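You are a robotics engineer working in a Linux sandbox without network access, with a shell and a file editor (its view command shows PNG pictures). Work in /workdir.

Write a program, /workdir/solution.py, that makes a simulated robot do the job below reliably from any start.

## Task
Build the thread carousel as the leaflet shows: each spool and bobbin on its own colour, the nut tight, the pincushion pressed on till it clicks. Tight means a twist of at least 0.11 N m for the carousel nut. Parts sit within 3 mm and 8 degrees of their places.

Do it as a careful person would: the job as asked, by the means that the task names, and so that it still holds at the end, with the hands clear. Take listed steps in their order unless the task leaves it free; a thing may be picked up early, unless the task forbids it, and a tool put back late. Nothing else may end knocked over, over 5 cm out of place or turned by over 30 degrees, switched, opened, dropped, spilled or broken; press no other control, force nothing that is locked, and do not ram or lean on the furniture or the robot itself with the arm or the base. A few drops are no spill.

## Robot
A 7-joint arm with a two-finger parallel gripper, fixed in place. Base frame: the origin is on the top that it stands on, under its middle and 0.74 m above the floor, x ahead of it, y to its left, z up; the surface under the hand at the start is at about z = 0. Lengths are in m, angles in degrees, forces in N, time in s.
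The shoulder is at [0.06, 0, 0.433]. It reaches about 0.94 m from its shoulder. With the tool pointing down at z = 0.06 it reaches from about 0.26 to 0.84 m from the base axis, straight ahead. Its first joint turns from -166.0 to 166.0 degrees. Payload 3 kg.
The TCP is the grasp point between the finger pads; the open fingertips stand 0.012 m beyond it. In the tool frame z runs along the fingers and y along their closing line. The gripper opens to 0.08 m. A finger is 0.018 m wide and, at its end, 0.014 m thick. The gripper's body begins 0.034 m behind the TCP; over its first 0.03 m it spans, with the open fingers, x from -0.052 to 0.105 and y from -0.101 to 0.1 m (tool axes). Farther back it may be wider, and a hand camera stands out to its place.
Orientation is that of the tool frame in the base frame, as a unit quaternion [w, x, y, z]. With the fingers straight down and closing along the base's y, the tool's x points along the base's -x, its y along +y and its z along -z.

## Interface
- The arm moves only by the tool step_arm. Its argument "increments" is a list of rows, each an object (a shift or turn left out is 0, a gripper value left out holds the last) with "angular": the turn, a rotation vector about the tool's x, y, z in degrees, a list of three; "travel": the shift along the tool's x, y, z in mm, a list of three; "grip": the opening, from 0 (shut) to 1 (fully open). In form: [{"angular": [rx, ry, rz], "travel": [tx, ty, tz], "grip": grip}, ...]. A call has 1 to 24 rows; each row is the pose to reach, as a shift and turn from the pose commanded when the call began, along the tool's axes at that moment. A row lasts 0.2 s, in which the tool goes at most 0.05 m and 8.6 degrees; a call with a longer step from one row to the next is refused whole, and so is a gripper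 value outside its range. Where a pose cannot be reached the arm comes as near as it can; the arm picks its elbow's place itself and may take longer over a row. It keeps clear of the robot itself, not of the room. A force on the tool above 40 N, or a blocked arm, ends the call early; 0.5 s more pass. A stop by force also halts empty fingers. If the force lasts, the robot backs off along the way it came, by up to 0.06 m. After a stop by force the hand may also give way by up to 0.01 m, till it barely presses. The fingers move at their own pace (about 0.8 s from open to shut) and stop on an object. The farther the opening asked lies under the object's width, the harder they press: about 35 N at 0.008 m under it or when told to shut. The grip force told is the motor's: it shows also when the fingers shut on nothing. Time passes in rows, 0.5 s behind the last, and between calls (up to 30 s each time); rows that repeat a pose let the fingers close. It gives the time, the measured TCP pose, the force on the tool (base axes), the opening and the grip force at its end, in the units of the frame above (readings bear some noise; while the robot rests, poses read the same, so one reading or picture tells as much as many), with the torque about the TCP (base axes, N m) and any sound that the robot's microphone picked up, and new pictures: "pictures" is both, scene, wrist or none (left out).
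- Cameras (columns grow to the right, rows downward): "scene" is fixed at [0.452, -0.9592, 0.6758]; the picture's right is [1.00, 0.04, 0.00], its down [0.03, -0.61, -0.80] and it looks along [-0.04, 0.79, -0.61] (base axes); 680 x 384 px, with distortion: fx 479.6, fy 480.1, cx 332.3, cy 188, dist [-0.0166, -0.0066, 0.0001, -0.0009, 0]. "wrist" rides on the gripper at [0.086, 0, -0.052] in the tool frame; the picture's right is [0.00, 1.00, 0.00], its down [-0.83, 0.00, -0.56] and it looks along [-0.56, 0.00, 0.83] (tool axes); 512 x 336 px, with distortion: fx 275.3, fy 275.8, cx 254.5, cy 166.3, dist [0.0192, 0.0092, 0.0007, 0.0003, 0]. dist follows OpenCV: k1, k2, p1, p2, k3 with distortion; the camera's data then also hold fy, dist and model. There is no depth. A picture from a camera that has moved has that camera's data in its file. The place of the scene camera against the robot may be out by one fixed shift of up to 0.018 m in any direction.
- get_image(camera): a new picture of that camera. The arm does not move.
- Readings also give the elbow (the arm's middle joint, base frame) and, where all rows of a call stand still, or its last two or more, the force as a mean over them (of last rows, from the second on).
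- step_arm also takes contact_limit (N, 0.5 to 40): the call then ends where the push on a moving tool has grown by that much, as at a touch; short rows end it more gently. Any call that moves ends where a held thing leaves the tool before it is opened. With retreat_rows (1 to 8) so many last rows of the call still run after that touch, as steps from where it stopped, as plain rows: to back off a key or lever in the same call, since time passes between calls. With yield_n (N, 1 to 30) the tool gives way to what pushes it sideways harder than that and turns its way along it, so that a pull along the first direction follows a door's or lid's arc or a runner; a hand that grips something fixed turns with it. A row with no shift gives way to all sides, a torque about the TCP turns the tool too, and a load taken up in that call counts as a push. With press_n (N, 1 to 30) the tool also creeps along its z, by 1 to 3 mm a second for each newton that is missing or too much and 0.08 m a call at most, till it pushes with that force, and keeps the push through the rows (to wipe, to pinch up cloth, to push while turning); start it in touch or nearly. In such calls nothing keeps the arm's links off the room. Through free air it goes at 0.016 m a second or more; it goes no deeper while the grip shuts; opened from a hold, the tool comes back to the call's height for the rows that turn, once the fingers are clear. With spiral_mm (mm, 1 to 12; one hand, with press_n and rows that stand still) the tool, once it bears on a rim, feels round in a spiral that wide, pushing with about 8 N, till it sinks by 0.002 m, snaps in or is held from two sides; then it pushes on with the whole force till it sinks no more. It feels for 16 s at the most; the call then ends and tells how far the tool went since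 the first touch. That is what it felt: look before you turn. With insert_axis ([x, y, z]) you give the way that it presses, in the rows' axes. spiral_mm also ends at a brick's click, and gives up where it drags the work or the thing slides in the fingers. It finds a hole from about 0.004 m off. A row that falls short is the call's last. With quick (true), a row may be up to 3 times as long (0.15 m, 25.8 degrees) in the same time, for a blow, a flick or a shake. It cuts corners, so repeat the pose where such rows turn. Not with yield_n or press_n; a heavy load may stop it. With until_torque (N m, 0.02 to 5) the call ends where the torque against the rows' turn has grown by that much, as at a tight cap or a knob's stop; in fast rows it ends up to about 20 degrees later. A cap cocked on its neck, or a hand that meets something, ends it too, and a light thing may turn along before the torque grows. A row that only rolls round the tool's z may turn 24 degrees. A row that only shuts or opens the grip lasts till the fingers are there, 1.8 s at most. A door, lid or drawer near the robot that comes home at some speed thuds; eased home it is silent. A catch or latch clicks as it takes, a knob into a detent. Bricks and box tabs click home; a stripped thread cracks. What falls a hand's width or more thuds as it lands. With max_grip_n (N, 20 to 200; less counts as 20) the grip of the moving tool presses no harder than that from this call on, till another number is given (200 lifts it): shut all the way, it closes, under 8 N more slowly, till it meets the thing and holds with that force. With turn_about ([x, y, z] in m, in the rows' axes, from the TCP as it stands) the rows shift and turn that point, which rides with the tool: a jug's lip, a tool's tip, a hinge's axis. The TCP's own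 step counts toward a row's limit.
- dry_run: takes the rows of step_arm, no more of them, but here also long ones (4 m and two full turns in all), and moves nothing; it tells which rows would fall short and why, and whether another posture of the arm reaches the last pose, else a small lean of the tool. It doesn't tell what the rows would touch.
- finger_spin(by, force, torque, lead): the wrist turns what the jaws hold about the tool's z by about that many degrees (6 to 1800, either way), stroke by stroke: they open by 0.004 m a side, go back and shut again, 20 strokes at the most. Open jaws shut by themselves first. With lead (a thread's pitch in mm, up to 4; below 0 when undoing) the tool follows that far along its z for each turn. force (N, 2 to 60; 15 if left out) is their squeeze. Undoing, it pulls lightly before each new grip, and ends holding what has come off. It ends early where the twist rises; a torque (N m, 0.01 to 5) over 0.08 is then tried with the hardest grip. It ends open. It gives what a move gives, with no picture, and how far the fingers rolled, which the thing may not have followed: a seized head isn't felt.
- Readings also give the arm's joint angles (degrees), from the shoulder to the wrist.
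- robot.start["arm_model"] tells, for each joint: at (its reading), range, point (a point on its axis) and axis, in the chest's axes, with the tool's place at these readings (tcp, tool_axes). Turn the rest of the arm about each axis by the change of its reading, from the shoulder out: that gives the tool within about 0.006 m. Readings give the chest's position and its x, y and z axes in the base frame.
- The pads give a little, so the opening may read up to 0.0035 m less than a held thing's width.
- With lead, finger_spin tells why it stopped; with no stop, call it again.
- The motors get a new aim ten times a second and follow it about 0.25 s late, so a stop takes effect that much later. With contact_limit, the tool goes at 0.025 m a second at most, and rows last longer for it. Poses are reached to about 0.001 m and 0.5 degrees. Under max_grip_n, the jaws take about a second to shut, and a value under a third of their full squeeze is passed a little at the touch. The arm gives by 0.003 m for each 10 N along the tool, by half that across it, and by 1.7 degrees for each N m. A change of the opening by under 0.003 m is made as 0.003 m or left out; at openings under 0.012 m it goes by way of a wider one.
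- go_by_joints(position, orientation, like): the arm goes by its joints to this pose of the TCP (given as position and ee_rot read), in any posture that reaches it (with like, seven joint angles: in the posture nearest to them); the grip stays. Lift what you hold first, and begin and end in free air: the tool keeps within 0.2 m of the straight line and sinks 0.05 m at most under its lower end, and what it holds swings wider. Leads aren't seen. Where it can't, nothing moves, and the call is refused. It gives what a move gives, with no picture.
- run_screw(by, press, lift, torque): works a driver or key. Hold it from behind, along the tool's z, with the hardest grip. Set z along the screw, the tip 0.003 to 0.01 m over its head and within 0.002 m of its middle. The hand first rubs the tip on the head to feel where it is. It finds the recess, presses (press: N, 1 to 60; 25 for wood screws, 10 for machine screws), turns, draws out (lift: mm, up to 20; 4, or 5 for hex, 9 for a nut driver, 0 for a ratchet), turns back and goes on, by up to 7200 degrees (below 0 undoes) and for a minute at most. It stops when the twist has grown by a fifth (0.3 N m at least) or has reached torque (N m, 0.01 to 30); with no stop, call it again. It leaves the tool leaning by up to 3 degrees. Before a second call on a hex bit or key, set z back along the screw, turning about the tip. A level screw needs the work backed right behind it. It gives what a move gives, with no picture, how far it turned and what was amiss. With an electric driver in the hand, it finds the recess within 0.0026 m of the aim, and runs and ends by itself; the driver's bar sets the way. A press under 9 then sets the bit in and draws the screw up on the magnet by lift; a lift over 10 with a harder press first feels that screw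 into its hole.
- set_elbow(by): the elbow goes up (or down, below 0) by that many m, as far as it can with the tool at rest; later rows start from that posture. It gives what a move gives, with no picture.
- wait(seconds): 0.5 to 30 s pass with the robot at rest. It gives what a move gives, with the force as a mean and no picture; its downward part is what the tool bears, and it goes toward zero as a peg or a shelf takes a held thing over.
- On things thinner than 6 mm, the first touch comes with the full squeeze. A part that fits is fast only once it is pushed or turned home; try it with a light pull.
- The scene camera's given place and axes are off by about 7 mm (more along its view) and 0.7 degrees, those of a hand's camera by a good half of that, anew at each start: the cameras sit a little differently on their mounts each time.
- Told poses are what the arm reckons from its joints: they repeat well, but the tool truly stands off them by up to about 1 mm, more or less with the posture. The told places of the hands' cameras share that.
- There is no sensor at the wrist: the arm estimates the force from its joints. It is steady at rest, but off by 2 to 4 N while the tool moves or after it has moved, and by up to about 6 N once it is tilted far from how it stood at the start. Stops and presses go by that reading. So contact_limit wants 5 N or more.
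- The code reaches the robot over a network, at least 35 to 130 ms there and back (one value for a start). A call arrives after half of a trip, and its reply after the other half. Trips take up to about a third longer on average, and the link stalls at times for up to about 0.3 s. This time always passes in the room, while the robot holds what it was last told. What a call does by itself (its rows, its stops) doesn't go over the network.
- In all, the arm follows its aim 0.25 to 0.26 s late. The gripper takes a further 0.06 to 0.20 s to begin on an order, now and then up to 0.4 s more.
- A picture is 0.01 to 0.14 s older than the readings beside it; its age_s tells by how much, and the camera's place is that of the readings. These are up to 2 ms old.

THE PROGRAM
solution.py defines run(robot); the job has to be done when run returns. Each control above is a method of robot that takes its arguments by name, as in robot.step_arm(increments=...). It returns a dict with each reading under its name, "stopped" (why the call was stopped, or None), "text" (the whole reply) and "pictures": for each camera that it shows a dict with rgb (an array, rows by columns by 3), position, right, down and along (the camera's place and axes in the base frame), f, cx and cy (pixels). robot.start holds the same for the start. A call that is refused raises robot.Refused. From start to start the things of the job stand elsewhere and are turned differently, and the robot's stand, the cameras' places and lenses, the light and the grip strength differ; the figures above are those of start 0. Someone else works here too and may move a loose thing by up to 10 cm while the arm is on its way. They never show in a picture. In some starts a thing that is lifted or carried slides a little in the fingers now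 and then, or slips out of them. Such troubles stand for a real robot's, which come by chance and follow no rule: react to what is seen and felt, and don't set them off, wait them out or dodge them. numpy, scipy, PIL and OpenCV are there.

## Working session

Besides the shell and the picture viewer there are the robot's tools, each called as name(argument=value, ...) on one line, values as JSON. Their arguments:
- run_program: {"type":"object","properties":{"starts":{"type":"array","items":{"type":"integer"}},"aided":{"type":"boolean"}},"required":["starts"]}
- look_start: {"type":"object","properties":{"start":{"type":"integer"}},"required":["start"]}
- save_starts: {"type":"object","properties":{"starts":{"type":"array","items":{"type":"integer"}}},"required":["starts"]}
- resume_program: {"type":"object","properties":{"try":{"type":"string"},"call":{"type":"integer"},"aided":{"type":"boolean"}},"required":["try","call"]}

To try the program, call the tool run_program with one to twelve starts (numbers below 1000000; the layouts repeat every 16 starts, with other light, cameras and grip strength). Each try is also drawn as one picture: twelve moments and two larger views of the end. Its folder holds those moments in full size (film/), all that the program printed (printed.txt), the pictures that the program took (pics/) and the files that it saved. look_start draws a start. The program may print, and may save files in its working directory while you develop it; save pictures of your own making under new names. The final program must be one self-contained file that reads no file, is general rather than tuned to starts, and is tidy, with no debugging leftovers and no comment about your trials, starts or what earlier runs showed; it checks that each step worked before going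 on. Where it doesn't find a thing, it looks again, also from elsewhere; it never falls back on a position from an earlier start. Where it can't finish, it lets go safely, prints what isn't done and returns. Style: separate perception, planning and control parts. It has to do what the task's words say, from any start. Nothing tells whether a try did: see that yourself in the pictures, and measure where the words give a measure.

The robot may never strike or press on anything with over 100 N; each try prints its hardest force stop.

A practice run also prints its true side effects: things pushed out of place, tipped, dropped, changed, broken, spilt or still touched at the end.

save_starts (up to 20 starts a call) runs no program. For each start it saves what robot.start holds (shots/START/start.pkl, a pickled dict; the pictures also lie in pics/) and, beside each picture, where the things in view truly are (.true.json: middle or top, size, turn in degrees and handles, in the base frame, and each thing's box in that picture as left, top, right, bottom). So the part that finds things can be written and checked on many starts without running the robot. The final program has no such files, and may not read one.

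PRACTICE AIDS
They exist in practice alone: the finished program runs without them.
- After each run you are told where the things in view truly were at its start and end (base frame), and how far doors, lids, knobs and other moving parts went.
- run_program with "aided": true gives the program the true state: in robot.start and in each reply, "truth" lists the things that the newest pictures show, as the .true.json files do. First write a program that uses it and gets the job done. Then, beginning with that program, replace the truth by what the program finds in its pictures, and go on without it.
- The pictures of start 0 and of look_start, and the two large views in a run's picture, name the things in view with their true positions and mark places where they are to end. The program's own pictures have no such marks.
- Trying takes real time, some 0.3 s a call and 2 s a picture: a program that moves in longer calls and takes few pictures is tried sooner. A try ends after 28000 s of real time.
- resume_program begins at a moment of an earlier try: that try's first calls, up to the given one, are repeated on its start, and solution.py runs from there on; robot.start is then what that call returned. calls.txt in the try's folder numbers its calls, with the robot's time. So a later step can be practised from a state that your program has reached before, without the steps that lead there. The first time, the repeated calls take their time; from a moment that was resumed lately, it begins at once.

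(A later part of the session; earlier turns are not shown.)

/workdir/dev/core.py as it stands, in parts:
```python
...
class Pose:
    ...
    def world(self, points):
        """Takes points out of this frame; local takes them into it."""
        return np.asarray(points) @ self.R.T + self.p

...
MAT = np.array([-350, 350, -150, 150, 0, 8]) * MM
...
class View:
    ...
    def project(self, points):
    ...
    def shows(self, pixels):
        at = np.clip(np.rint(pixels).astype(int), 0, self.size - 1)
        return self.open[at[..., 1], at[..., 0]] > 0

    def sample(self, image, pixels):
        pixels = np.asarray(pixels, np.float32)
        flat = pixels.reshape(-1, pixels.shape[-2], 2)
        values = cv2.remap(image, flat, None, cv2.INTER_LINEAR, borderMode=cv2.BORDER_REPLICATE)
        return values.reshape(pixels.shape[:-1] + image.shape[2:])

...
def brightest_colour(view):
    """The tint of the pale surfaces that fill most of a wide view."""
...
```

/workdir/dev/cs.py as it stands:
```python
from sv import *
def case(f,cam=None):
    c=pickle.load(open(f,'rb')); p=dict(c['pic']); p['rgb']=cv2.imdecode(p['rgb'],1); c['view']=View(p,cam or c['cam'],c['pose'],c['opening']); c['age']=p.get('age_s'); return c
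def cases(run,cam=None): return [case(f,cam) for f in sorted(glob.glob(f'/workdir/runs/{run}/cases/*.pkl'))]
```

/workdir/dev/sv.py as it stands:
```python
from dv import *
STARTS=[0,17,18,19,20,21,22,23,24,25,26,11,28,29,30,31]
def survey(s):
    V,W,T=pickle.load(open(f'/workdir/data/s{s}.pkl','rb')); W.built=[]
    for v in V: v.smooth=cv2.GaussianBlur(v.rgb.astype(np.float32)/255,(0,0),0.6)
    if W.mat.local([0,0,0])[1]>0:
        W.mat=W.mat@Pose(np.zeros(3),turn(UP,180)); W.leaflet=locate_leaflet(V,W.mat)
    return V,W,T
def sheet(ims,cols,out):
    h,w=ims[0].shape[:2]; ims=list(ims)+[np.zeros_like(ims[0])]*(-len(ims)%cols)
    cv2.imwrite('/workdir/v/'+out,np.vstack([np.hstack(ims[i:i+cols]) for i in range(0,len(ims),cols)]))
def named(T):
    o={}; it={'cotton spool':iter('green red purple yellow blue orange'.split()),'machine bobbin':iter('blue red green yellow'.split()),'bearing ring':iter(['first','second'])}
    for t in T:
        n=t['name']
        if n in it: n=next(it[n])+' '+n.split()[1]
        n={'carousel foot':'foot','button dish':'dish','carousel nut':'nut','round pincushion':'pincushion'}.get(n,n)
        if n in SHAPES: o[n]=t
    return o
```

```bash
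cd /workdir && cat src/35_find.py; cat src/75_survey.py
```

```text
# =============================================================================
# Perception: finding parts by their colours
# =============================================================================

# Hue and its half width in degrees, then the ranges of saturation and of brightness.
PAINTS = {
    "red": (0, 8, 0.30, 1, 0, 2), "orange": (21, 5, 0.33, 1, 0, 2), "yellow": (51, 8, 0.29, 1, 0, 2),
    "green": (128, 20, 0.16, 1, 0, 2), "blue": (-133, 12, 0.18, 1, 0, 2),
    "purple": (-80, 20, 0.13, 1, 0, 2), "wood": (44, 17, 0.07, 0.22, 0.3, 2),
    "brass": (44, 8, 0.16, 0.31, 0.2, 2), "teal": (182, 18, 0.055, 0.15, 0, 0.6),
    "brown": (19, 9, 0.11, 0.33, 0, 0.6), "white": (30, 60, 0, 0.055, 0.45, 2),
}
LEADING_PAINT = {"foot": "teal", "ring": "brass", "tier": "wood", "dish": "white", "nut": "brown",
                 "pincushion": "red"}


def leading_paint(name):
    return LEADING_PAINT.get(name.split()[-1], name.split()[0])


def hues(view):
    """Hue, saturation and brightness of each pixel, with the camera's tint taken out."""
    if "hues" not in view.cache:
        r, g, b = np.moveaxis(view.smooth / view.camera.white, 2, 0)
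        u, v = r - (g + b) / 2, 0.866 * (g - b)
        view.cache["hues"] = (np.degrees(np.arctan2(v, u)), np.hypot(u, v) / (r + g + b + 0.06),
                              np.maximum(np.maximum(r, g), b))
    return view.cache["hues"]


def busyness(view):
    """0 on plain surfaces and straight edges, 1 where edges run several ways, as on a small part."""
    if "busy" not in view.cache:
        light = np.log(view.smooth.mean(2) + 0.15)
        dx, dy = (cv2.Sobel(light, cv2.CV_32F, *order, scale=1 / 8) for order in ((1, 0), (0, 1)))
        blur = 0.005 * view.f[0] / max(view.pose.p[2], 0.1)
        a, b, c = (cv2.GaussianBlur(m, (0, 0), blur) for m in (dx * dx, dx * dy, dy * dy))
        weaker = np.sqrt(np.maximum((a + c) / 2 - np.hypot((a - c) / 2, b), 0))
        view.cache["busy"] = np.clip((weaker - 0.005) / 0.008, 0, 1)
    return view.cache["busy"]


def likeness(view, paint):
    """1 where a pixel has this paint, -1 where it has not, 0 where it is too dark to tell."""
    if paint not in PAINTS:
        return np.zeros(view.open.shape, np.float32)
    if paint not in view.cache:
        hue, saturation, value = hues(view)
        middle, half, weak, strong, dark, bright = PAINTS[paint]
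        off_hue = (np.abs(wrap(hue - middle)) - half) / (0.4 * half + 2)
        if paint == "white":
            off_hue = np.minimum(off_hue, (saturation - 0.015) / 0.01)
        off = np.max([off_hue, (weak - saturation) / (0.4 * weak + 0.01), (saturation - strong) / 0.06,
                      (dark - value) / 0.15, (value - bright) / 0.15], axis=0)
        share = np.clip(1 - off, 0, 1)
        if paint == "white":
            share *= busyness(view)
        if paint in ("brass", "wood"):
            glare = np.clip((view.smooth[..., :2].min(2) - 0.9) / 0.05, 0, 1) * busyness(view)
            share = np.maximum(share, 0.8 * glare)
        view.cache[paint] = ((2 * share - 1) * np.clip((value - 0.05) / 0.1, 0, 1)).astype(np.float32)
    return view.cache[paint]


def unexplained(view, world, *without):
    """1 for the pixels that show neither the leaflet, the robot nor a part already placed."""
    mask = view.open.copy()
    view.fill(mask, world.leaflet.world(corners(LEAFLET)), 0)
    for box in ROBOT_BODY:
        view.fill(mask, corners(box), 0)
    for shape, pose in world.others(*without):
        for body in shape.bodies:
            view.fill(mask, pose.world(body.points), 0)
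    return cv2.erode(mask, np.ones((3, 3), np.uint8)).astype(np.float32)


def paint_scores(shape, p, R, views, masks, others=()):
    """For many poses, the area whose colours agree less the area that does not, and the area seen."""
    skin = shape.skin
    points = p[:, None] + skin.points @ R.transpose(0, 2, 1)
    agreeing, seen = np.zeros((2, len(p)))
    for view, mask in zip(views, masks):
        toward = np.einsum("hi,hij->hj", unit(view.pose.p - p), R)
        areas = np.maximum(toward @ skin.areas.T, 0) * min(1.0, 0.35 / norm(view.pose.p - p[0]))
        at = np.clip(np.rint(view.project(points)).astype(int), 0, view.size - 1)
        at = at[..., 1] * view.size[0] + at[..., 0]
        areas *= mask.ravel()[at] * unhidden(view, points.reshape(-1, 3), in_front(
            view, shape, Pose(p[0]), others)).reshape(at.shape)
        for paint in set(skin.materials) & set(PAINTS):
            own = skin.materials == paint
            agreeing += (areas[:, own] * likeness(view, paint).ravel()[at[:, own]]).sum(1)
            seen += areas[:, own].sum(1)
    return agreeing / shape.reach ** 2, seen / shape.reach ** 2


def edge_score(shape, pose, views, others):
    """The share of the model's outline that lies on edges in the pictures."""
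    found = total = 0.0
    for view in views:
        edge = outline(shape, pose, view, in_front(view, shape, pose, others))
        if len(edge.points) >= 8:
            offsets, strengths = find_edges(view, edge, 1.5)
            found += edge.weights @ (np.exp(-(offsets / 1.2) ** 2) * np.minimum(strengths / 0.04, 1))
            total += edge.weights.sum()
    return found / (total + 10)


def attitudes(shape):
    """The ways in which a part may lie, and how unusual each is."""
    if shape.pegs:
        return np.array([turn(UP, a) for a in range(0, 360, 15)]), np.zeros(24)
    tilts = [(0, 1, 0.0), (18, 6, 0.06), (38, 10, 0.08), (64, 12, 0.12), (90, 24, 0.03)]
    if shape.radius > 0.04:
        tilts = tilts[:1]
    elif any(shape is SHAPES[name] for name in FASTENED):
        tilts += [(134, 12, 0.03), (180, 1, 0.1)]
    found = [(turn(level(a), tilt), oddness) for tilt, count, oddness in tilts
             for a in np.arange(count) * 360 / count if not (shape.reversible and tilt == 90 and a >= 180)]
    return np.array([R for R, _ in found]), np.array([oddness for _, oddness in found])


def resting_height(world, shape, p, R):
    """How high the middle of the part lies when it touches the ground, for many poses."""
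    rim = shape.points[::4] @ R.transpose(0, 2, 1)
    return (world.ground(p[:, None] + rim) - rim[..., 2]).max(1)


def settled(world, shape, pose):
    """The pose squarely standing or lying on the ground that is near this one, if any is."""
    tilt = angle_between(pose.axis, UP)
    if 25 < tilt < 70 or 110 < tilt < 160:
        return None
    axis = unit(pose.axis * [1, 1, 0]) if 70 <= tilt <= 110 else UP * np.sign(pose.axis[2])
    R = swing(pose.axis, axis) @ pose.R
    rise = -(shape.points @ R[2]).min()
    grounds = world.ground(pose.p + circle((0, 0), 0.003, 0.0, 6))
    return Pose(np.array([*pose.p[:2], rise + grounds[np.abs(grounds + rise - pose.p[2]).argmin()]]), R)


def leaning(world, shape, pose):
    """The pose of a standing part that has tipped off an edge of the mat or the rack, if it would."""
    R = np.array([turn(axis, angle) for axis in world.mat.R.T[:2] for angle in range(-42, 43, 2)])
    R = R @ swing(pose.axis, UP) @ pose.R
    heights = resting_height(world, shape, np.tile(pose.p, (len(R), 1)), R)
    best = heights.argmin()
    return Pose(np.array([*pose.p[:2], heights[best]]), R[best]) if R[best, 2, 2] < 0.9999 else None


@dataclass
class Sighting:
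    """A pose with the shares of its colours and edges that agree, and how much of it was seen."""
    pose: Pose
    paint: float = 0.0
    edges: float = 0.0
    seen: float = 0.0
    square: bool = False

    @property
    def merit(self):
        return (self.paint + 3 * self.edges + 0.2 * self.square) * self.seen / (self.seen + 0.3)

    @property
    def sure(self):
        return self.paint > 0.0 and self.paint + 2 * self.edges > 1.3 and self.seen > 0.4

    @property
    def sharp(self):
        """Sure by its outline too, so that a tier's colour dot cannot pass for it."""
        return self.sure and self.edges > 0.5


def best_of(sightings):
    return max(sightings, key=lambda sighting: sighting.merit, default=None)


class Finder:
    """Looks for one part in some views, among the other parts of the world."""

    def __init__(self, world, name, views, aloft=False):
        """A part that is aloft, in the hand or on the carousel, may show in front of the others."""
        self.world, self.name, self.shape = world.without(name), name, SHAPES[name]
        self.views, self.others = views, world.screens(name)
        self.masks = [view.open if aloft else unexplained(view, world, name) for view in views]

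    def best_views(self, pose, count=5):
        """The views that show most of the part from nearest, with their masks."""
        points = pose.world(self.shape.skin.points[::5])
        worth = [(view.shows(view.project(points)) & (view.pose.local(points)[:, 2] > 0.03)).mean() ** 2
                 / norm(view.pose.p - pose.p) for view in self.views]
        chosen = [k for k in np.argsort(worth)[::-1][:count] if worth[k] > 0.1]
        return [self.views[k] for k in chosen], [self.masks[k] for k in chosen]

    def judge(self, pose, square=False):
        views, masks = self.best_views(pose)
        agreeing, seen = paint_scores(self.shape, pose.p[None], pose.R[None], views, masks, self.others)
        return Sighting(pose, agreeing[0] / (seen[0] + 1e-6),
                        edge_score(self.shape, pose, views, self.others), seen[0], square)

    def fitted(self, pose, slack, frame=np.eye(3), rough=3 * MM):
        """Fits the edges, which may at first be off by about rough."""
        views, _ = self.best_views(pose)
        if not views:
            return pose
        first = max(2.0, rough * views[0].f[0] / norm(views[0].pose.p - pose.p))
        spreads = np.geomspace(first, 1.2, 6 + int(first / 3))
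        return fit(self.shape, pose, views, self.others, spreads, slack, frame=frame)

    def apart(self, square, pose):
        """How far a pose, once lifted out of the ground, is from one that is squarely at rest."""
        around = pose.p + circle((0, 0), 0.003, 0.0, 6)
        lowest = resting_height(self.world, self.shape, around, np.tile(pose.R, (6, 1, 1))).min()
        lifted = np.array([*pose.p[:2], max(pose.p[2], min(lowest, square.p[2]))])
        return norm(lifted - square.p) + self.shape.radius * norm(cross(square.axis, pose.axis))

    def refine(self, guess):
        """Fits the part freely and as squarely at rest, and takes what suits the pictures better."""
        free = self.fitted(guess, (5, 5, 5, 20, 20, 20))
        found = [self.judge(free)]
        for pose in (settled(self.world, self.shape, guess), settled(self.world, self.shape, free)):
            if pose and not any(norm(pose.p - s.pose.p) < 1.5 * MM and s.square for s in found):
                pose = self.fitted(pose, (5, 5, 0.15, 0.02, 0.02, 20))
                rest = resting_height(self.world, self.shape, pose.p[None], pose.R[None])[0]
                found.append(self.judge(pose, square=abs(rest - pose.p[2]) < 2 * MM))
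        tipped = free.axis[2] > 0.7 and leaning(self.world, self.shape, free)
        if tipped:
            found.append(self.judge(self.fitted(tipped, (5, 5, 2, 5, 5, 20))))
        best = best_of(found)
        alike = [s for s in found if s.square and s.sure and self.apart(s.pose, best.pose) < 3 * MM]
        best = best_of(alike) or best
        if self.shape.reversible and best.pose.axis[2] < 0:
            best.pose = best.pose @ Pose(np.zeros(3), turn([1, 0, 0], 180))
        return best

    def places(self, middle, half_sizes, count):
        """Points where the part's leading paint gathers, in a rectangle in line with the mat."""
        cell = 0.004
        x, y = np.meshgrid(*(np.arange(-half, half, cell) for half in half_sizes))
        grid = middle.p + np.dstack([x, y, 0 * x]) @ self.world.mat.R.T
        grid[..., 2] = min(self.shape.height / 2, 0.008) + np.maximum(self.world.ground(grid), MAT[5])
        blur = 0.45 * self.shape.radius / cell
        votes, seen = np.zeros((2, *x.shape), np.float32)
        for view, mask in zip(self.views, self.masks):
            paint = np.maximum(likeness(view, leading_paint(self.name)), 0)
            votes += on_plane(view, paint * mask, grid)
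            seen += on_plane(view, mask, grid)
        votes = cv2.GaussianBlur(votes, (0, 0), blur) / (cv2.GaussianBlur(seen, (0, 0), blur) + 0.5)
        peaks = (votes >= cv2.dilate(votes, np.ones((5, 5)))) & (votes > max(0.03, 0.3 * votes.max()))
        return grid[peaks][np.argsort(-votes[peaks])[:count]]

    def guesses(self, place, count):
        """The poses near a place whose colours agree best, in unlike attitudes."""
        views, masks = self.best_views(Pose(place), 4)
        axes, oddness = attitudes(self.shape)
        p = np.tile(place, (len(axes), 1))
        ring = np.vstack([np.zeros(3), circle((0, 0), 1.0, 0.0, 7)])
        R = np.repeat(axes, len(ring), axis=0)
        for step in np.geomspace(0.004 + 0.4 * self.shape.radius, 0.0015, 5 + int(self.shape.radius / 0.02)):
            tried = (p[:, None] + step * ring).reshape(-1, 3)
            tried[:, 2] = resting_height(self.world, self.shape, tried, R)
            scores = paint_scores(self.shape, tried, R, views, masks)[0].reshape(len(axes), -1)
            p = tried.reshape(len(axes), -1, 3)[np.arange(len(axes)), scores.argmax(1)]
        scores = scores.max(1) - oddness * np.abs(scores).max()
        chosen = []
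        for k in np.argsort(-scores):
            if scores[k] > 0 and all(angle_between(axes[k, :, 2], pose.axis) > 24 for pose in chosen):
                chosen.append(Pose(p[k], axes[k]))
        return chosen[:count]

    def level_guesses(self, pose, span, count):
        """The poses whose colours agree best among all level shifts and turns of this one."""
        x, y = np.meshgrid(*[np.arange(-span, span + MM, 0.01)] * 2)
        p = pose.p + np.column_stack([x.ravel(), y.ravel(), np.zeros(x.size)])
        found = []
        for R in (turn(UP, angle) @ pose.R for angle in range(0, 360, 12)):
            scores = paint_scores(self.shape, p, np.tile(R, (len(p), 1, 1)), self.views, self.masks)[0]
            found.append((scores.max(), Pose(p[scores.argmax()], R)))
        return [guess for _, guess in sorted(found, key=lambda pair: -pair[0])[:count]]

    def improve(self, sighting):
        """Tries the part in the other attitudes that this one could be mistaken for."""
        if sighting is None or sighting.paint < -0.2:
            return sighting
        sighting = self.either_way_up(sighting)
        if sighting.edges > 0.72:
            return sighting
        return self.either_way_up(best_of([sighting] + self.afresh(sighting.pose)))

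    def either_way_up(self, sighting):
        if self.name != "nut":
            return sighting
        return best_of([sighting, self.refine(sighting.pose @ NUT_TURNED_OVER)])

    def afresh(self, pose):
        """The best few fits from all the part's attitudes on the spot of this pose."""
        if self.shape.radius > 0.04:
            sole = Pose(self.shape.height / 2 * UP)
            stand = (pose @ sole.inverse()).p
            starts = [Pose(stand, R @ swing(pose.axis, UP) @ pose.R) @ sole for R in [np.eye(3)] + [
                turn(level(a), tilt) for tilt in (3, 6.5) for a in range(0, 360, 45)]]
        else:
            R = attitudes(self.shape)[0]
            heights = resting_height(self.world, self.shape, np.tile(pose.p, (len(R), 1)), R)
            starts = [Pose(np.array([*pose.p[:2], (z + pose.p[2]) / 2]), axes) for z, axes in zip(heights, R)]
        views, _ = self.best_views(pose, 3)
        spread = max(2.0, 2 * MM * views[0].f[0] / norm(views[0].pose.p - pose.p)) if views else 0
        tried = [fit(self.shape, start, views, self.others, (spread, spread, 2)) for start in starts if views]
        tried.sort(key=lambda p: -edge_score(self.shape, p, views, self.others))
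        return [self.refine(start) for start in tried[:3]]

    def search(self, middle, half_sizes):
        """The best sighting within a rectangle round the pose middle, or None."""
        guesses = [self.guesses(place, 3) for place in self.places(middle, half_sizes, 4)]
        firsts = [(self.refine(poses[0]), poses[1:]) for poses in guesses if poses]
        least = 0.7 * max((first.merit for first, _ in firsts), default=0)
        return self.improve(best_of([first for first, _ in firsts] + [
            self.refine(pose) for first, rest in firsts if first.merit >= least for pose in rest]))

# =============================================================================
# Keeping track of the parts
# =============================================================================

def pad_axes(tool):
    """Columns: level along the pads, across them, and up along them."""
    across = tool.R[:, 1]
    sideways = unit(np.cross(across, UP))
    return np.column_stack([sideways, across, np.cross(sideways, across)])


class Surveyor:
    """Keeps the world's parts in step with what the hand's camera sees."""

    BOARD, TABLE = (0.47, 0.27), (0.7, 0.45)
    # Parts that are easy to tell come first, so that they can be masked in the search for the rest.
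    SEARCH_ORDER = ["large tier", "foot", "small tier", "pincushion", "dish", *SPOOLS, "nut", "red bobbin",
                    "green bobbin", "blue bobbin", "yellow bobbin", "first ring", "second ring"]

    def __init__(self, cell):
        self.cell, self.world = cell, cell.world

    def take_stock(self):
        """Finds the board, calibrates the hand's camera and finds every part."""
        views = self.cell.find_board()
        for name in self.SEARCH_ORDER[:2]:
            if not self.search(name, views, self.world.mat, self.BOARD):
                views += self.cell.sweep()
                if not self.search(name, views, self.world.mat, self.BOARD):
                    raise Trouble(f"the {name} is not in sight")
        self.cell.unknown_height = 0.08
        views = self.cell.calibrate(self.world.parts["large tier"], views) + self.cell.sweep()
        self.cell.place_board(views, 0.02)
        missing = [name for name in self.SEARCH_ORDER
                   if not self.search(name, views, self.world.mat, self.BOARD)]
        for name in missing:
            self.find_again(name)
        self.cell.unknown_height = 0.0

    def search(self, name, views, middle, half_sizes, aloft=False):
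        """Looks for the part in a rectangle and records its pose. Returns whether it was found."""
        sighting = Finder(self.world, name, views, aloft).search(middle, half_sizes)
        found = sighting is not None and (sighting.sharp if aloft else sighting.sure)
        if found:
            self.world.put(name, sighting.pose)
        return found

    def views_of(self, point, distance, earlier=()):
        """The earlier views and two more from other sides."""
        views = list(earlier)
        for _ in range(2):
            views.append(self.cell.look_at(point, distance, unlike=views))
        return views

    def find_again(self, name):
        """Looks round the place where the part was last, on the board and the carousel, then farther off."""
        views = []
        if name in self.world.parts:
            views = self.views_of(self.world.parts[name].p, 0.34)
            if self.search(name, views, self.world.parts[name], (0.16, 0.16)):
                return
        views += self.cell.sweep()
        if self.search(name, views, self.world.mat, self.BOARD):
            return
        if "foot" in self.world.built and name != "foot":
            foot = self.world.parts["foot"]
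            around = self.views_of(foot.p, 0.22, self.views_of(foot.p, 0.22))
            if self.search(name, around, foot, (0.08, 0.08), aloft=True):
                return
        for x, y in ((0.5, 0), (0.3, -0.3), (-0.1, -0.3), (-0.45, 0.1)):
            with suppress(NoWay):
                views.append(self.cell.look_at(self.world.mat.world([x, y, 0]), 0.4))
        if not self.search(name, views, self.world.mat, self.TABLE):
            raise Trouble(f"the {name} is not in sight")

    def inspect(self, name):
        """Measures a loose part and its neighbours from near by. Returns the views."""
        for _ in range(3):
            pose = self.world.parts[name]
            views = self.views_of(pose.p, 0.17 + SHAPES[name].radius)
            aloft = self.world.is_on_carousel(name)
            finder = Finder(self.world, name, views, aloft)
            sighting = finder.improve(finder.refine(pose))
            if sighting.sharp if aloft else sighting.sure:
                self.world.put(name, sighting.pose)
                self.watch(views, name)
                return views
            if not self.search(name, views, pose, (0.12, 0.12), aloft):
                self.find_again(name)
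        raise Trouble(f"the {name} cannot be made out")

    def watch(self, views, target):
        """Follows the other loose parts that these views show."""
        for name in self.world.loose():
            pose = self.world.parts[name]
            if name == target or norm(pose.p - self.world.parts[target].p) > 0.2 + SHAPES[name].radius:
                continue
            finder = Finder(self.world, name, views)
            sighting = finder.judge(pose)
            if sighting.seen > 1.0 and not sighting.sure:
                sighting = finder.refine(pose)
                if sighting.sure:
                    self.world.put(name, sighting.pose)
                elif sighting.paint < 0 and not self.search(name, views, pose, (0.12, 0.12)):
                    self.find_again(name)

    def confirm(self, name, view, earlier):
        """The part's pose if this last view before the grasp still shows it, else None."""
        pose, aloft = self.world.parts[name], self.world.is_on_carousel(name)
        now = Finder(self.world, name, [view], aloft)
        sighting = now.judge(now.fitted(pose, (1.5, 1.5, 1.5, 3, 3, 10), rough=1.5 * MM))
        gone = sighting.paint < 0 and sighting.edges < 0.55
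        if sighting.seen > 0.4 and (gone or norm(sighting.pose.p - pose.p) > 3 * MM):
            return None
        return Finder(self.world, name, earlier + [view], aloft).refine(pose).pose

    def just_gripped(self, hold, view):
        """The hold as this view shows it, the closing fingers having nudged the part a little."""
        finder = Finder(self.world, hold.name, [view], aloft=True)
        axes = pad_axes(view.tool)
        pose = finder.fitted(view.tool @ hold.pose, (0.4, 0.3, 0.6, 0.3, 0.5, 0.3), axes, 1.5 * MM)
        return Hold(hold.name, view.tool.inverse() @ pose, axes[:, 2] @ view.tool.R)

    def in_hand(self, hold, view):
        """The hold as this view shows it. A part may have slid down between the pads, or swung round."""
        finder = Finder(self.world, hold.name, [view], aloft=True)
        pose, axes = view.tool @ hold.pose, pad_axes(view.tool)

        def slid(start, slack=(0.1, 0.3, 2, 0.3, 0.5, 0.3), rough=1.5 * MM):
            return finder.judge(finder.fitted(start, slack, axes, rough))

        best = slid(pose)
        falls = np.arange(-0.006, min(hold.shape.height, 0.03) + 0.012, 0.003)
        lower = best_of([slid(pose.moved(-fall * axes[:, 2])) for fall in falls])
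        best = lower if lower.merit > best.merit + 0.15 else best
        if best.edges < 0.72:
            starts = [pose.moved(-fall * view.tool.R @ hold.up) for fall in np.arange(0.003, 0.02, 0.004)]
            starts += [Pose(best.pose.p, turn(axes[:, 1], angle) @ pose.R) for angle in range(-36, 37, 12)]
            others = [slid(start, (2, 0.3, 2, 2, 15, 5)) for start in starts]
            if hold.shape.pegs:
                hub = pose.world(0.3 * hold.shape.height * UP)
                for angle, twist in product(range(-16, 17, 8), (-9, 0, 9)):
                    R = turn(axes[:, 1], angle)
                    start = Pose(hub + R @ (pose.p - hub), R @ pose.R @ turn(UP, twist))
                    others.append(slid(start, (5, 1, 5, 5, 15, 15), 3 * MM))
            other = best_of(others)
            best = other if other.merit > best.merit + 0.65 else best
        if hold.name == "nut":
            other = slid(best.pose @ NUT_TURNED_OVER)
            best = other if other.merit > best.merit + 0.15 else best
        turned = angle_between(best.pose.axis, pose.axis) > 2 or bool(hold.shape.pegs)
        changed = turned or norm(best.pose.p - pose.p) > 0.4 * MM
        return replace(hold, pose=view.tool.inverse() @ best.pose) if changed else hold

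    def follow_carrier(self, carrier, views, held=None):
        """Brings the foot or a tier on it up to date. Returns whether it is where it was thought.

        Once the foot is covered, the topmost tier shows where its post stands.
        """
        name = self.world.topmost() if carrier == "foot" else carrier
        world = self.world.without()
        if held:
            world.parts[held.name] = views[0].tool @ held.pose
        finder, pose = Finder(world, name, views, aloft=True), world.parts[name]
        slack = (2, 2, 0.15, 0.05, 0.05, 20) if name == "foot" else (1.5, 1.5, 0.3, 0.5, 0.5, 20)
        sighting = finder.judge(finder.fitted(pose, slack, rough=2 * MM))
        found = sighting.sure or (sighting.edges > 0.75 and sighting.seen > 0.3)
        if found:
            (self.world.put if name == carrier else self.world.put_with_carousel)(name, sighting.pose)
        return found or sighting.seen < 0.4

    def foot_in_place(self):
        """Looks past the held tier, which will hide the foot once it is over the post."""
        pose = self.world.parts["foot"]
        finder = Finder(self.world, "foot", self.views_of(pose.p - 0.05 * UP, 0.36), aloft=True)
        sighting = finder.judge(finder.fitted(pose, (2, 2, 0.15, 0.05, 0.05, 20)))
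        return sighting.paint > 0.1 and sighting.edges > 0.4 and norm(sighting.pose.p - pose.p) < 4 * MM

    def find_carousel(self):
        """Finds the carousel anew, by its topmost tier or else the foot. Returns whether it had moved."""
        name = self.world.topmost()
        before = self.world.parts[name]
        if name == "foot":
            self.inspect(name)
            return norm(self.world.parts[name].p - before.p) > 2 * MM
        views, sightings = self.views_of(before.p, 0.32), []
        bare = Finder(self.world.without(*self.world.built), name, views, aloft=True)
        for pose in [before] + bare.level_guesses(before, 0.12, 8):
            for rough in (8 * MM, 4 * MM, 2 * MM):
                world = self.world.without()
                world.put_with_carousel(name, pose)
                finder = Finder(world, name, views, aloft=True)
                pose = finder.fitted(pose, (8, 8, 0.3, 0.3, 0.3, 20), rough=rough)
            sightings.append(finder.judge(pose))
        best = best_of(sightings)
        if not best.sure or best.edges < 0.65:
            raise Moved("the carousel cannot be made out")
        self.world.put_with_carousel(name, best.pose)
        return norm(best.pose.p - before.p) > 2 * MM or angle_between(best.pose.R[:, 0], before.R[:, 0]) > 3

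    def on_seat(self, name):
        """Looks for the part on its post or peg and records where it is. Returns whether it is home."""
        views = []
        for _ in range(3):
            views = self.views_of(self.world.seat(name)[0].p, 0.17 + SHAPES[name].radius, views)
            if not self.follow_carrier(CARRIERS[name], views):
                with suppress(Moved):
                    self.find_carousel()
            seat, rise = self.world.seat(name)
            R = swing(self.world.parts[name].axis, seat.axis) @ self.world.parts[name].R
            finder = Finder(self.world, name, views, aloft=True)
            sighting = self.on_axis(finder, Pose(seat.p, R))
            if not sighting.sharp:
                sighting = best_of([self.on_axis(finder, Pose(seat.p + up * seat.axis, R))
                                    for up in np.arange(0, rise + 0.003, 0.004)])
            if sighting.sharp and norm(sighting.pose.p - seat.p) < 2.5 * MM:
                self.world.parts[name] = Pose(seat.p, swing(sighting.pose.axis, seat.axis) @ sighting.pose.R)
                return True
        self.world.parts[name] = sighting.pose if sighting.sharp else Pose(seat.p, R)
        return False

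    @staticmethod
    def on_axis(finder, pose):
        """Fits a part that can only turn about its axis and shift a little."""
        if finder.shape.pegs and finder.judge(pose).paint < 0.5:
            pose = max((pose @ Pose(np.zeros(3), turn(UP, angle)) for angle in range(0, 360, 6)),
                       key=lambda turned: finder.judge(turned).paint)
        return finder.judge(finder.fitted(pose, (2, 2, 3, 2, 2, 20)))
```

```bash
cd /workdir/dev && cat > mat3.py <<'E'
from cs import *
import glob,os
from multiprocessing import Pool
def mat_colour(v,mat):
    x,y=np.meshgrid(np.arange(-.3,.3,.005),np.arange(-.1,.1,.005))
    px=v.project(mat.world(np.dstack([x,y,0*x+MAT[5]])))
    c=v.sample(v.smooth,px)[v.shows(px)]
    c=c[(c.min(1)>0.7*c.max(1))&(c.max(1)<0.93)]
    return np.median(c/c.mean(1,keepdims=True),axis=0),np.median(c.mean(1))
def one(run):
    F=sorted(glob.glob(run+'/cases/*.pkl'))
    if len(F)<20: return
    try:
        C=[case(f) for f in F[:2]]; last=case(F[18])
    except Exception as e: return
    if 'find_board' not in C[0]['stack'] or 'look_round' in C[0]['stack']: return
    mat=last['world'].mat
    W=[brightest_colour(c['view']) for c in C]; M=[mat_colour(c['view'],mat) for c in C]
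    burnt=np.mean([(c['view'].smooth.max(2)>0.97).mean() for c in C])
    return os.path.basename(run),W,M,burnt
if __name__=='__main__':
    R=[r for r in Pool(2).map(one,sorted(glob.glob('/workdir/runs/*'))) if r]
    seen=set()
    np.set_printoptions(precision=3,suppress=True)
    for n,W,M,b in sorted(R,key=lambda r:r[3]):
        s=n.split('start')[1]
        if s in seen: continue
        seen.add(s)
        m=np.mean([x[0] for x in M],0); w=np.mean(W,0)
        print('%-14s'%n,'burnt %.2f'%b,'L %.2f'%M[0][1],'mat',m,'white',w,'dW %.3f'%np.abs(W[0]-W[1]).max(),'ratio',m/w)
E
python3 mat3.py; grep -n "^MAT" ../src/*.py
```

```text
031_start2003  burnt 0.00 L 0.39 mat [0.978 1.07  0.953] white [1.022 1.005 0.973] dW 0.015 ratio [0.956 1.065 0.979]
037_start2011  burnt 0.00 L 0.35 mat [1.017 1.051 0.932] white [1.067 0.985 0.949] dW 0.011 ratio [0.953 1.067 0.983]
047_start6008  burnt 0.00 L 0.44 mat [1.006 1.059 0.936] white [1.051 0.996 0.954] dW 0.006 ratio [0.957 1.064 0.981]
053_start7002  burnt 0.00 L 0.46 mat [1.048 1.067 0.888] white [1.086 1.003 0.912] dW 0.005 ratio [0.965 1.063 0.973]
054_start7039  burnt 0.00 L 0.40 mat [1.055 1.052 0.895] white [1.101 0.986 0.913] dW 0.001 ratio [0.959 1.067 0.98 ]
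054_start7051  burnt 0.00 L 0.43 mat [1.021 1.062 0.917] white [1.058 0.997 0.945] dW 0.004 ratio [0.965 1.065 0.97 ]
021_start38    burnt 0.00 L 0.39 mat [0.98  1.056 0.966] white [1.027 0.993 0.98 ] dW 0.005 ratio [0.954 1.063 0.985]
050_start6014  burnt 0.00 L 0.41 mat [0.993 1.059 0.949] white [1.034 0.993 0.974] dW 0.003 ratio [0.96  1.067 0.975]
060_start8014  burnt 0.00 L 0.40 mat [1.019 1.06  0.922] white [1.058 0.995 0.948] dW 0.010 ratio [0.964 1.065 0.972]
054_start7037  burnt 0.00 L 0.44 mat [1.003 1.064 0.934] white [1.046 0.999 0.955] dW 0.006 ratio [0.959 1.065 0.978]
047_start6006  burnt 0.00 L 0.43 mat [0.955 1.064 0.984] white [1.007 0.999 0.993] dW 0.005 ratio [0.948 1.064 0.99 ]
060_start8000  burnt 0.00 L 0.38 mat [1.049 1.068 0.885] white [1.09  1.    0.911] dW 0.011 ratio [0.962 1.068 0.971]
060_start8004  burnt 0.00 L 0.48 mat [1.012 1.057 0.931] white [1.056 0.997 0.945] dW 0.017 ratio [0.958 1.06  0.986]
060_start8012  burnt 0.00 L 0.39 mat [1.05  1.063 0.887] white [1.09  0.998 0.911] dW 0.005 ratio [0.963 1.065 0.974]
060_start8010  burnt 0.00 L 0.41 mat [1.051 1.057 0.893] white [1.096 0.99  0.915] dW 0.006 ratio [0.959 1.067 0.976]
050_start6011  burnt 0.00 L 0.44 mat [1.06  1.055 0.886] white [1.081 0.992 0.924] dW 0.031 ratio [0.981 1.063 0.959]
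053_start7001  burnt 0.01 L 0.43 mat [0.998 1.049 0.954] white [1.047 0.987 0.967] dW 0.010 ratio [0.953 1.063 0.987]
044_start4015  burnt 0.01 L 0.44 mat [0.991 1.072 0.937] white [1.033 1.005 0.961] dW 0.007 ratio [0.959 1.066 0.975]
037_start2010  burnt 0.01 L 0.38 mat [1.012 1.072 0.917] white [1.052 1.005 0.943] dW 0.003 ratio [0.962 1.067 0.972]
047_start6009  burnt 0.01 L 0.43 mat [0.988 1.068 0.946] white [1.047 0.999 0.953] dW 0.009 ratio [0.944 1.069 0.992]
060_start8002  burnt 0.01 L 0.48 mat [1.011 1.053 0.937] white [1.057 0.993 0.95 ] dW 0.014 ratio [0.956 1.061 0.986]
054_start7014  burnt 0.01 L 0.40 mat [1.03  1.075 0.894] white [1.065 1.011 0.924] dW 0.020 ratio [0.968 1.063 0.968]
050_start6015  burnt 0.02 L 0.44 mat [0.974 1.077 0.951] white [1.023 1.01  0.966] dW 0.007 ratio [0.952 1.066 0.985]
037_start2015  burnt 0.02 L 0.42 mat [1.049 1.079 0.873] white [1.081 1.012 0.905] dW 0.013 ratio [0.97  1.066 0.964]
037_start2009  burnt 0.02 L 0.35 mat [1.002 1.056 0.943] white [1.051 0.992 0.956] dW 0.016 ratio [0.954 1.064 0.986]
053_start7008  burnt 0.02 L 0.44 mat [0.925 1.077 0.999] white [0.97  1.013 1.017] dW 0.002 ratio [0.953 1.063 0.982]
031_start2007  burnt 0.02 L 0.45 mat [1.034 1.07  0.898] white [1.063 1.007 0.928] dW 0.016 ratio [0.973 1.064 0.967]
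053_start7011  burnt 0.02 L 0.48 mat [1.006 1.059 0.936] white [1.049 0.996 0.954] dW 0.012 ratio [0.959 1.063 0.981]
037_start2014  burnt 0.03 L 0.39 mat [0.998 1.054 0.949] white [1.046 0.987 0.968] dW 0.002 ratio [0.954 1.067 0.981]
050_start6012  burnt 0.03 L 0.43 mat [1.015 1.053 0.933] white [1.063 0.989 0.948] dW 0.002 ratio [0.955 1.064 0.985]
020_start34    burnt 0.03 L 0.42 mat [1.053 1.075 0.874] white [1.09  1.006 0.905] dW 0.008 ratio [0.967 1.068 0.966]
053_start7009  burnt 0.03 L 0.48 mat [0.969 1.078 0.954] white [1.007 1.009 0.983] dW 0.011 ratio [0.963 1.069 0.971]
060_start8007  burnt 0.04 L 0.41 mat [1.03  1.079 0.893] white [1.067 1.011 0.921] dW 0.008 ratio [0.965 1.067 0.969]
060_start8009  burnt 0.04 L 0.45 mat [1.009 1.061 0.93 ] white [1.053 1.001 0.944] dW 0.019 ratio [0.959 1.061 0.985]
053_start7005  burnt 0.04 L 0.46 mat [1.028 1.061 0.911] white [1.068 0.999 0.933] dW 0.006 ratio [0.963 1.063 0.977]
047_start6005  burnt 0.04 L 0.46 mat [1.035 1.073 0.893] white [1.075 1.006 0.919] dW 0.004 ratio [0.963 1.066 0.973]
060_start8006  burnt 0.05 L 0.44 mat [0.993 1.064 0.944] white [1.039 1.001 0.959] dW 0.010 ratio [0.956 1.063 0.984]
053_start7007  burnt 0.05 L 0.43 mat [1.017 1.075 0.91 ] white [1.058 1.009 0.931] dW 0.007 ratio [0.961 1.065 0.978]
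047_start6010  burnt 0.05 L 0.39 mat [1.028 1.06  0.913] white [1.076 0.995 0.928] dW 0.017 ratio [0.956 1.066 0.984]
031_start2001  burnt 0.05 L 0.41 mat [1.087 1.048 0.867] white [1.127 0.986 0.884] dW 0.034 ratio [0.965 1.062 0.981]
050_start6013  burnt 0.05 L 0.44 mat [1.028 1.059 0.914] white [1.075 0.994 0.932] dW 0.006 ratio [0.957 1.065 0.981]
028_start1054  burnt 0.06 L 0.45 mat [0.965 1.057 0.981] white [1.011 0.994 0.993] dW 0.008 ratio [0.954 1.063 0.988]
054_start7023  burnt 0.06 L 0.46 mat [1.035 1.074 0.892] white [1.078 1.009 0.911] dW 0.018 ratio [0.96  1.065 0.98 ]
053_start7010  burnt 0.07 L 0.44 mat [1.017 1.064 0.92 ] white [1.07  0.999 0.93 ] dW 0.013 ratio [0.95  1.065 0.989]
028_start51    burnt 0.07 L 0.48 mat [1.03  1.067 0.904] white [1.074 1.003 0.922] dW 0.005 ratio [0.958 1.064 0.981]
060_start8001  burnt 0.07 L 0.53 mat [1.006 1.072 0.923] white [1.054 1.009 0.937] dW 0.009 ratio [0.954 1.062 0.985]
044_start4013  burnt 0.07 L 0.45 mat [1.058 1.055 0.888] white [1.101 0.994 0.906] dW 0.007 ratio [0.961 1.062 0.981]
013_start24    burnt 0.07 L 0.49 mat [1.061 1.07  0.87 ] white [1.099 1.005 0.894] dW 0.019 ratio [0.965 1.064 0.974]
060_start8005  burnt 0.07 L 0.51 mat [1.047 1.07  0.884] white [1.094 1.004 0.901] dW 0.011 ratio [0.957 1.066 0.981]
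054_start7019  burnt 0.07 L 0.39 mat [0.985 1.065 0.949] white [1.031 0.999 0.967] dW 0.003 ratio [0.955 1.065 0.981]
047_start6002  burnt 0.07 L 0.49 mat [0.993 1.057 0.947] white [1.073 0.996 0.932] dW 0.049 ratio [0.926 1.062 1.016]
021_start33    burnt 0.07 L 0.47 mat [1.001 1.063 0.936] white [1.051 0.998 0.951] dW 0.004 ratio [0.952 1.065 0.985]
046_start5003  burnt 0.08 L 0.47 mat [0.992 1.07  0.938] white [1.029 1.008 0.959] dW 0.017 ratio [0.964 1.062 0.978]
047_start6000  burnt 0.08 L 0.53 mat [0.996 1.07  0.934] white [1.04  1.006 0.952] dW 0.009 ratio [0.958 1.063 0.981]
053_start7006  burnt 0.09 L 0.46 mat [0.988 1.051 0.963] white [1.038 0.989 0.97 ] dW 0.013 ratio [0.952 1.062 0.993]
047_start6007  burnt 0.10 L 0.43 mat [1.057 1.063 0.881] white [1.093 0.998 0.909] dW 0.001 ratio [0.967 1.066 0.969]
047_start6004  burnt 0.10 L 0.45 mat [1.07  1.053 0.878] white [1.109 0.992 0.899] dW 0.010 ratio [0.964 1.062 0.977]
020_start43    burnt 0.10 L 0.48 mat [1.03  1.065 0.905] white [1.068 1.003 0.928] dW 0.010 ratio [0.965 1.062 0.975]
054_start7013  burnt 0.11 L 0.46 mat [1.032 1.071 0.899] white [1.083 1.005 0.91 ] dW 0.008 ratio [0.952 1.065 0.988]
044_start4011  burnt 0.11 L 0.44 mat [1.035 1.056 0.908] white [1.075 0.994 0.926] dW 0.015 ratio [0.963 1.063 0.981]
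047_start6003  burnt 0.12 L 0.54 mat [1.027 1.055 0.919] white [1.064 0.995 0.938] dW 0.011 ratio [0.965 1.061 0.98 ]
014_start0     burnt 0.13 L 0.50 mat [1.032 1.047 0.922] white [1.081 0.987 0.932] dW 0.013 ratio [0.955 1.061 0.989]
044_start4000  burnt 0.13 L 0.48 mat [0.997 1.065 0.938] white [1.038 1.003 0.958] dW 0.006 ratio [0.96  1.062 0.979]
060_start8008  burnt 0.14 L 0.53 mat [0.978 1.061 0.962] white [1.023 1.002 0.971] dW 0.016 ratio [0.956 1.058 0.991]
028_start1092  burnt 0.14 L 0.49 mat [1.022 1.035 0.943] white [1.074 0.983 0.943] dW 0.015 ratio [0.952 1.053 1.   ]
044_start4012  burnt 0.14 L 0.46 mat [1.014 1.068 0.918] white [1.052 1.003 0.944] dW 0.002 ratio [0.964 1.065 0.972]
054_start7035  burnt 0.15 L 0.50 mat [1.039 1.057 0.904] white [1.074 0.998 0.922] dW 0.026 ratio [0.967 1.059 0.981]
044_start4007  burnt 0.16 L 0.47 mat [1.013 1.067 0.921] white [1.056 1.002 0.942] dW 0.004 ratio [0.959 1.065 0.978]
053_start7000  burnt 0.16 L 0.47 mat [1.057 1.053 0.892] white [1.106 0.992 0.9  ] dW 0.012 ratio [0.956 1.061 0.991]
037_start2008  burnt 0.16 L 0.49 mat [1.081 1.065 0.855] white [1.108 1.    0.891] dW 0.009 ratio [0.976 1.064 0.96 ]
028_start1033  burnt 0.17 L 0.55 mat [1.036 1.07  0.896] white [1.078 1.008 0.909] dW 0.023 ratio [0.961 1.061 0.985]
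047_start6001  burnt 0.18 L 0.46 mat [1.105 1.054 0.843] white [1.148 0.989 0.862] dW 0.006 ratio [0.963 1.066 0.978]
044_start4014  burnt 0.18 L 0.47 mat [1.06  1.055 0.887] white [1.101 0.994 0.902] dW 0.014 ratio [0.963 1.062 0.984]
021_start45    burnt 0.19 L 0.54 mat [1.033 1.054 0.915] white [1.071 0.992 0.932] dW 0.015 ratio [0.964 1.062 0.981]
044_start4004  burnt 0.20 L 0.54 mat [1.043 1.066 0.892] white [1.084 1.002 0.911] dW 0.016 ratio [0.962 1.063 0.979]
054_start7012  burnt 0.20 L 0.52 mat [0.996 1.066 0.939] white [1.038 1.004 0.956] dW 0.010 ratio [0.959 1.062 0.983]
031_start2000  burnt 0.20 L 0.57 mat [0.965 1.076 0.959] white [1.019 1.017 0.963] dW 0.014 ratio [0.947 1.059 0.997]
037_start2004  burnt 0.20 L 0.48 mat [1.061 1.066 0.873] white [1.111 1.    0.886] dW 0.016 ratio [0.955 1.066 0.985]
054_start7021  burnt 0.20 L 0.54 mat [1.047 1.043 0.91 ] white [1.083 0.985 0.924] dW 0.004 ratio [0.967 1.059 0.985]
028_start1071  burnt 0.21 L 0.56 mat [1.05  1.059 0.893] white [1.088 1.001 0.904] dW 0.011 ratio [0.966 1.058 0.988]
046_start5019  burnt 0.21 L 0.52 mat [1.005 1.068 0.927] white [1.05  1.005 0.94 ] dW 0.004 ratio [0.958 1.062 0.986]
021_start42    burnt 0.21 L 0.49 mat [1.024 1.064 0.914] white [1.064 1.006 0.927] dW 0.022 ratio [0.962 1.058 0.986]
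037_start2013  burnt 0.21 L 0.43 mat [1.052 1.07  0.879] white [1.092 1.007 0.893] dW 0.016 ratio [0.963 1.063 0.984]
054_start7015  burnt 0.22 L 0.47 mat [1.02  1.059 0.923] white [1.058 0.998 0.937] dW 0.009 ratio [0.964 1.061 0.985]
053_start7003  burnt 0.22 L 0.56 mat [1.002 1.069 0.93 ] white [1.039 1.008 0.945] dW 0.011 ratio [0.964 1.061 0.984]
054_start7048  burnt 0.23 L 0.54 mat [0.97  1.069 0.962] white [1.02  1.006 0.968] dW 0.004 ratio [0.951 1.062 0.994]
044_start4010  burnt 0.25 L 0.49 mat [1.04  1.059 0.902] white [1.079 0.998 0.914] dW 0.008 ratio [0.964 1.061 0.987]
053_start7004  burnt 0.25 L 0.48 mat [1.034 1.062 0.906] white [1.08  1.007 0.91 ] dW 0.009 ratio [0.957 1.055 0.995]
031_start2002  burnt 0.25 L 0.47 mat [1.032 1.057 0.911] white [1.065 0.995 0.926] dW 0.015 ratio [0.97  1.062 0.984]
046_start5007  burnt 0.26 L 0.50 mat [1.059 1.063 0.88 ] white [1.104 1.001 0.887] dW 0.006 ratio [0.959 1.062 0.992]
028_start1016  burnt 0.27 L 0.49 mat [1.044 1.059 0.898] white [1.091 0.997 0.908] dW 0.011 ratio [0.958 1.062 0.989]
046_start5010  burnt 0.27 L 0.51 mat [1.102 1.051 0.848] white [1.144 0.99  0.862] dW 0.019 ratio [0.963 1.062 0.983]
044_start4002  burnt 0.28 L 0.54 mat [1.044 1.042 0.915] white [1.079 0.989 0.924] dW 0.016 ratio [0.968 1.054 0.99 ]
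037_start3046  burnt 0.28 L 0.51 mat [1.055 1.045 0.902] white [1.095 0.987 0.913] dW 0.016 ratio [0.964 1.059 0.987]
../src/10_shapes.py:166:MAT = np.array([-350, 350, -150, 150, 0, 8]) * MM
```

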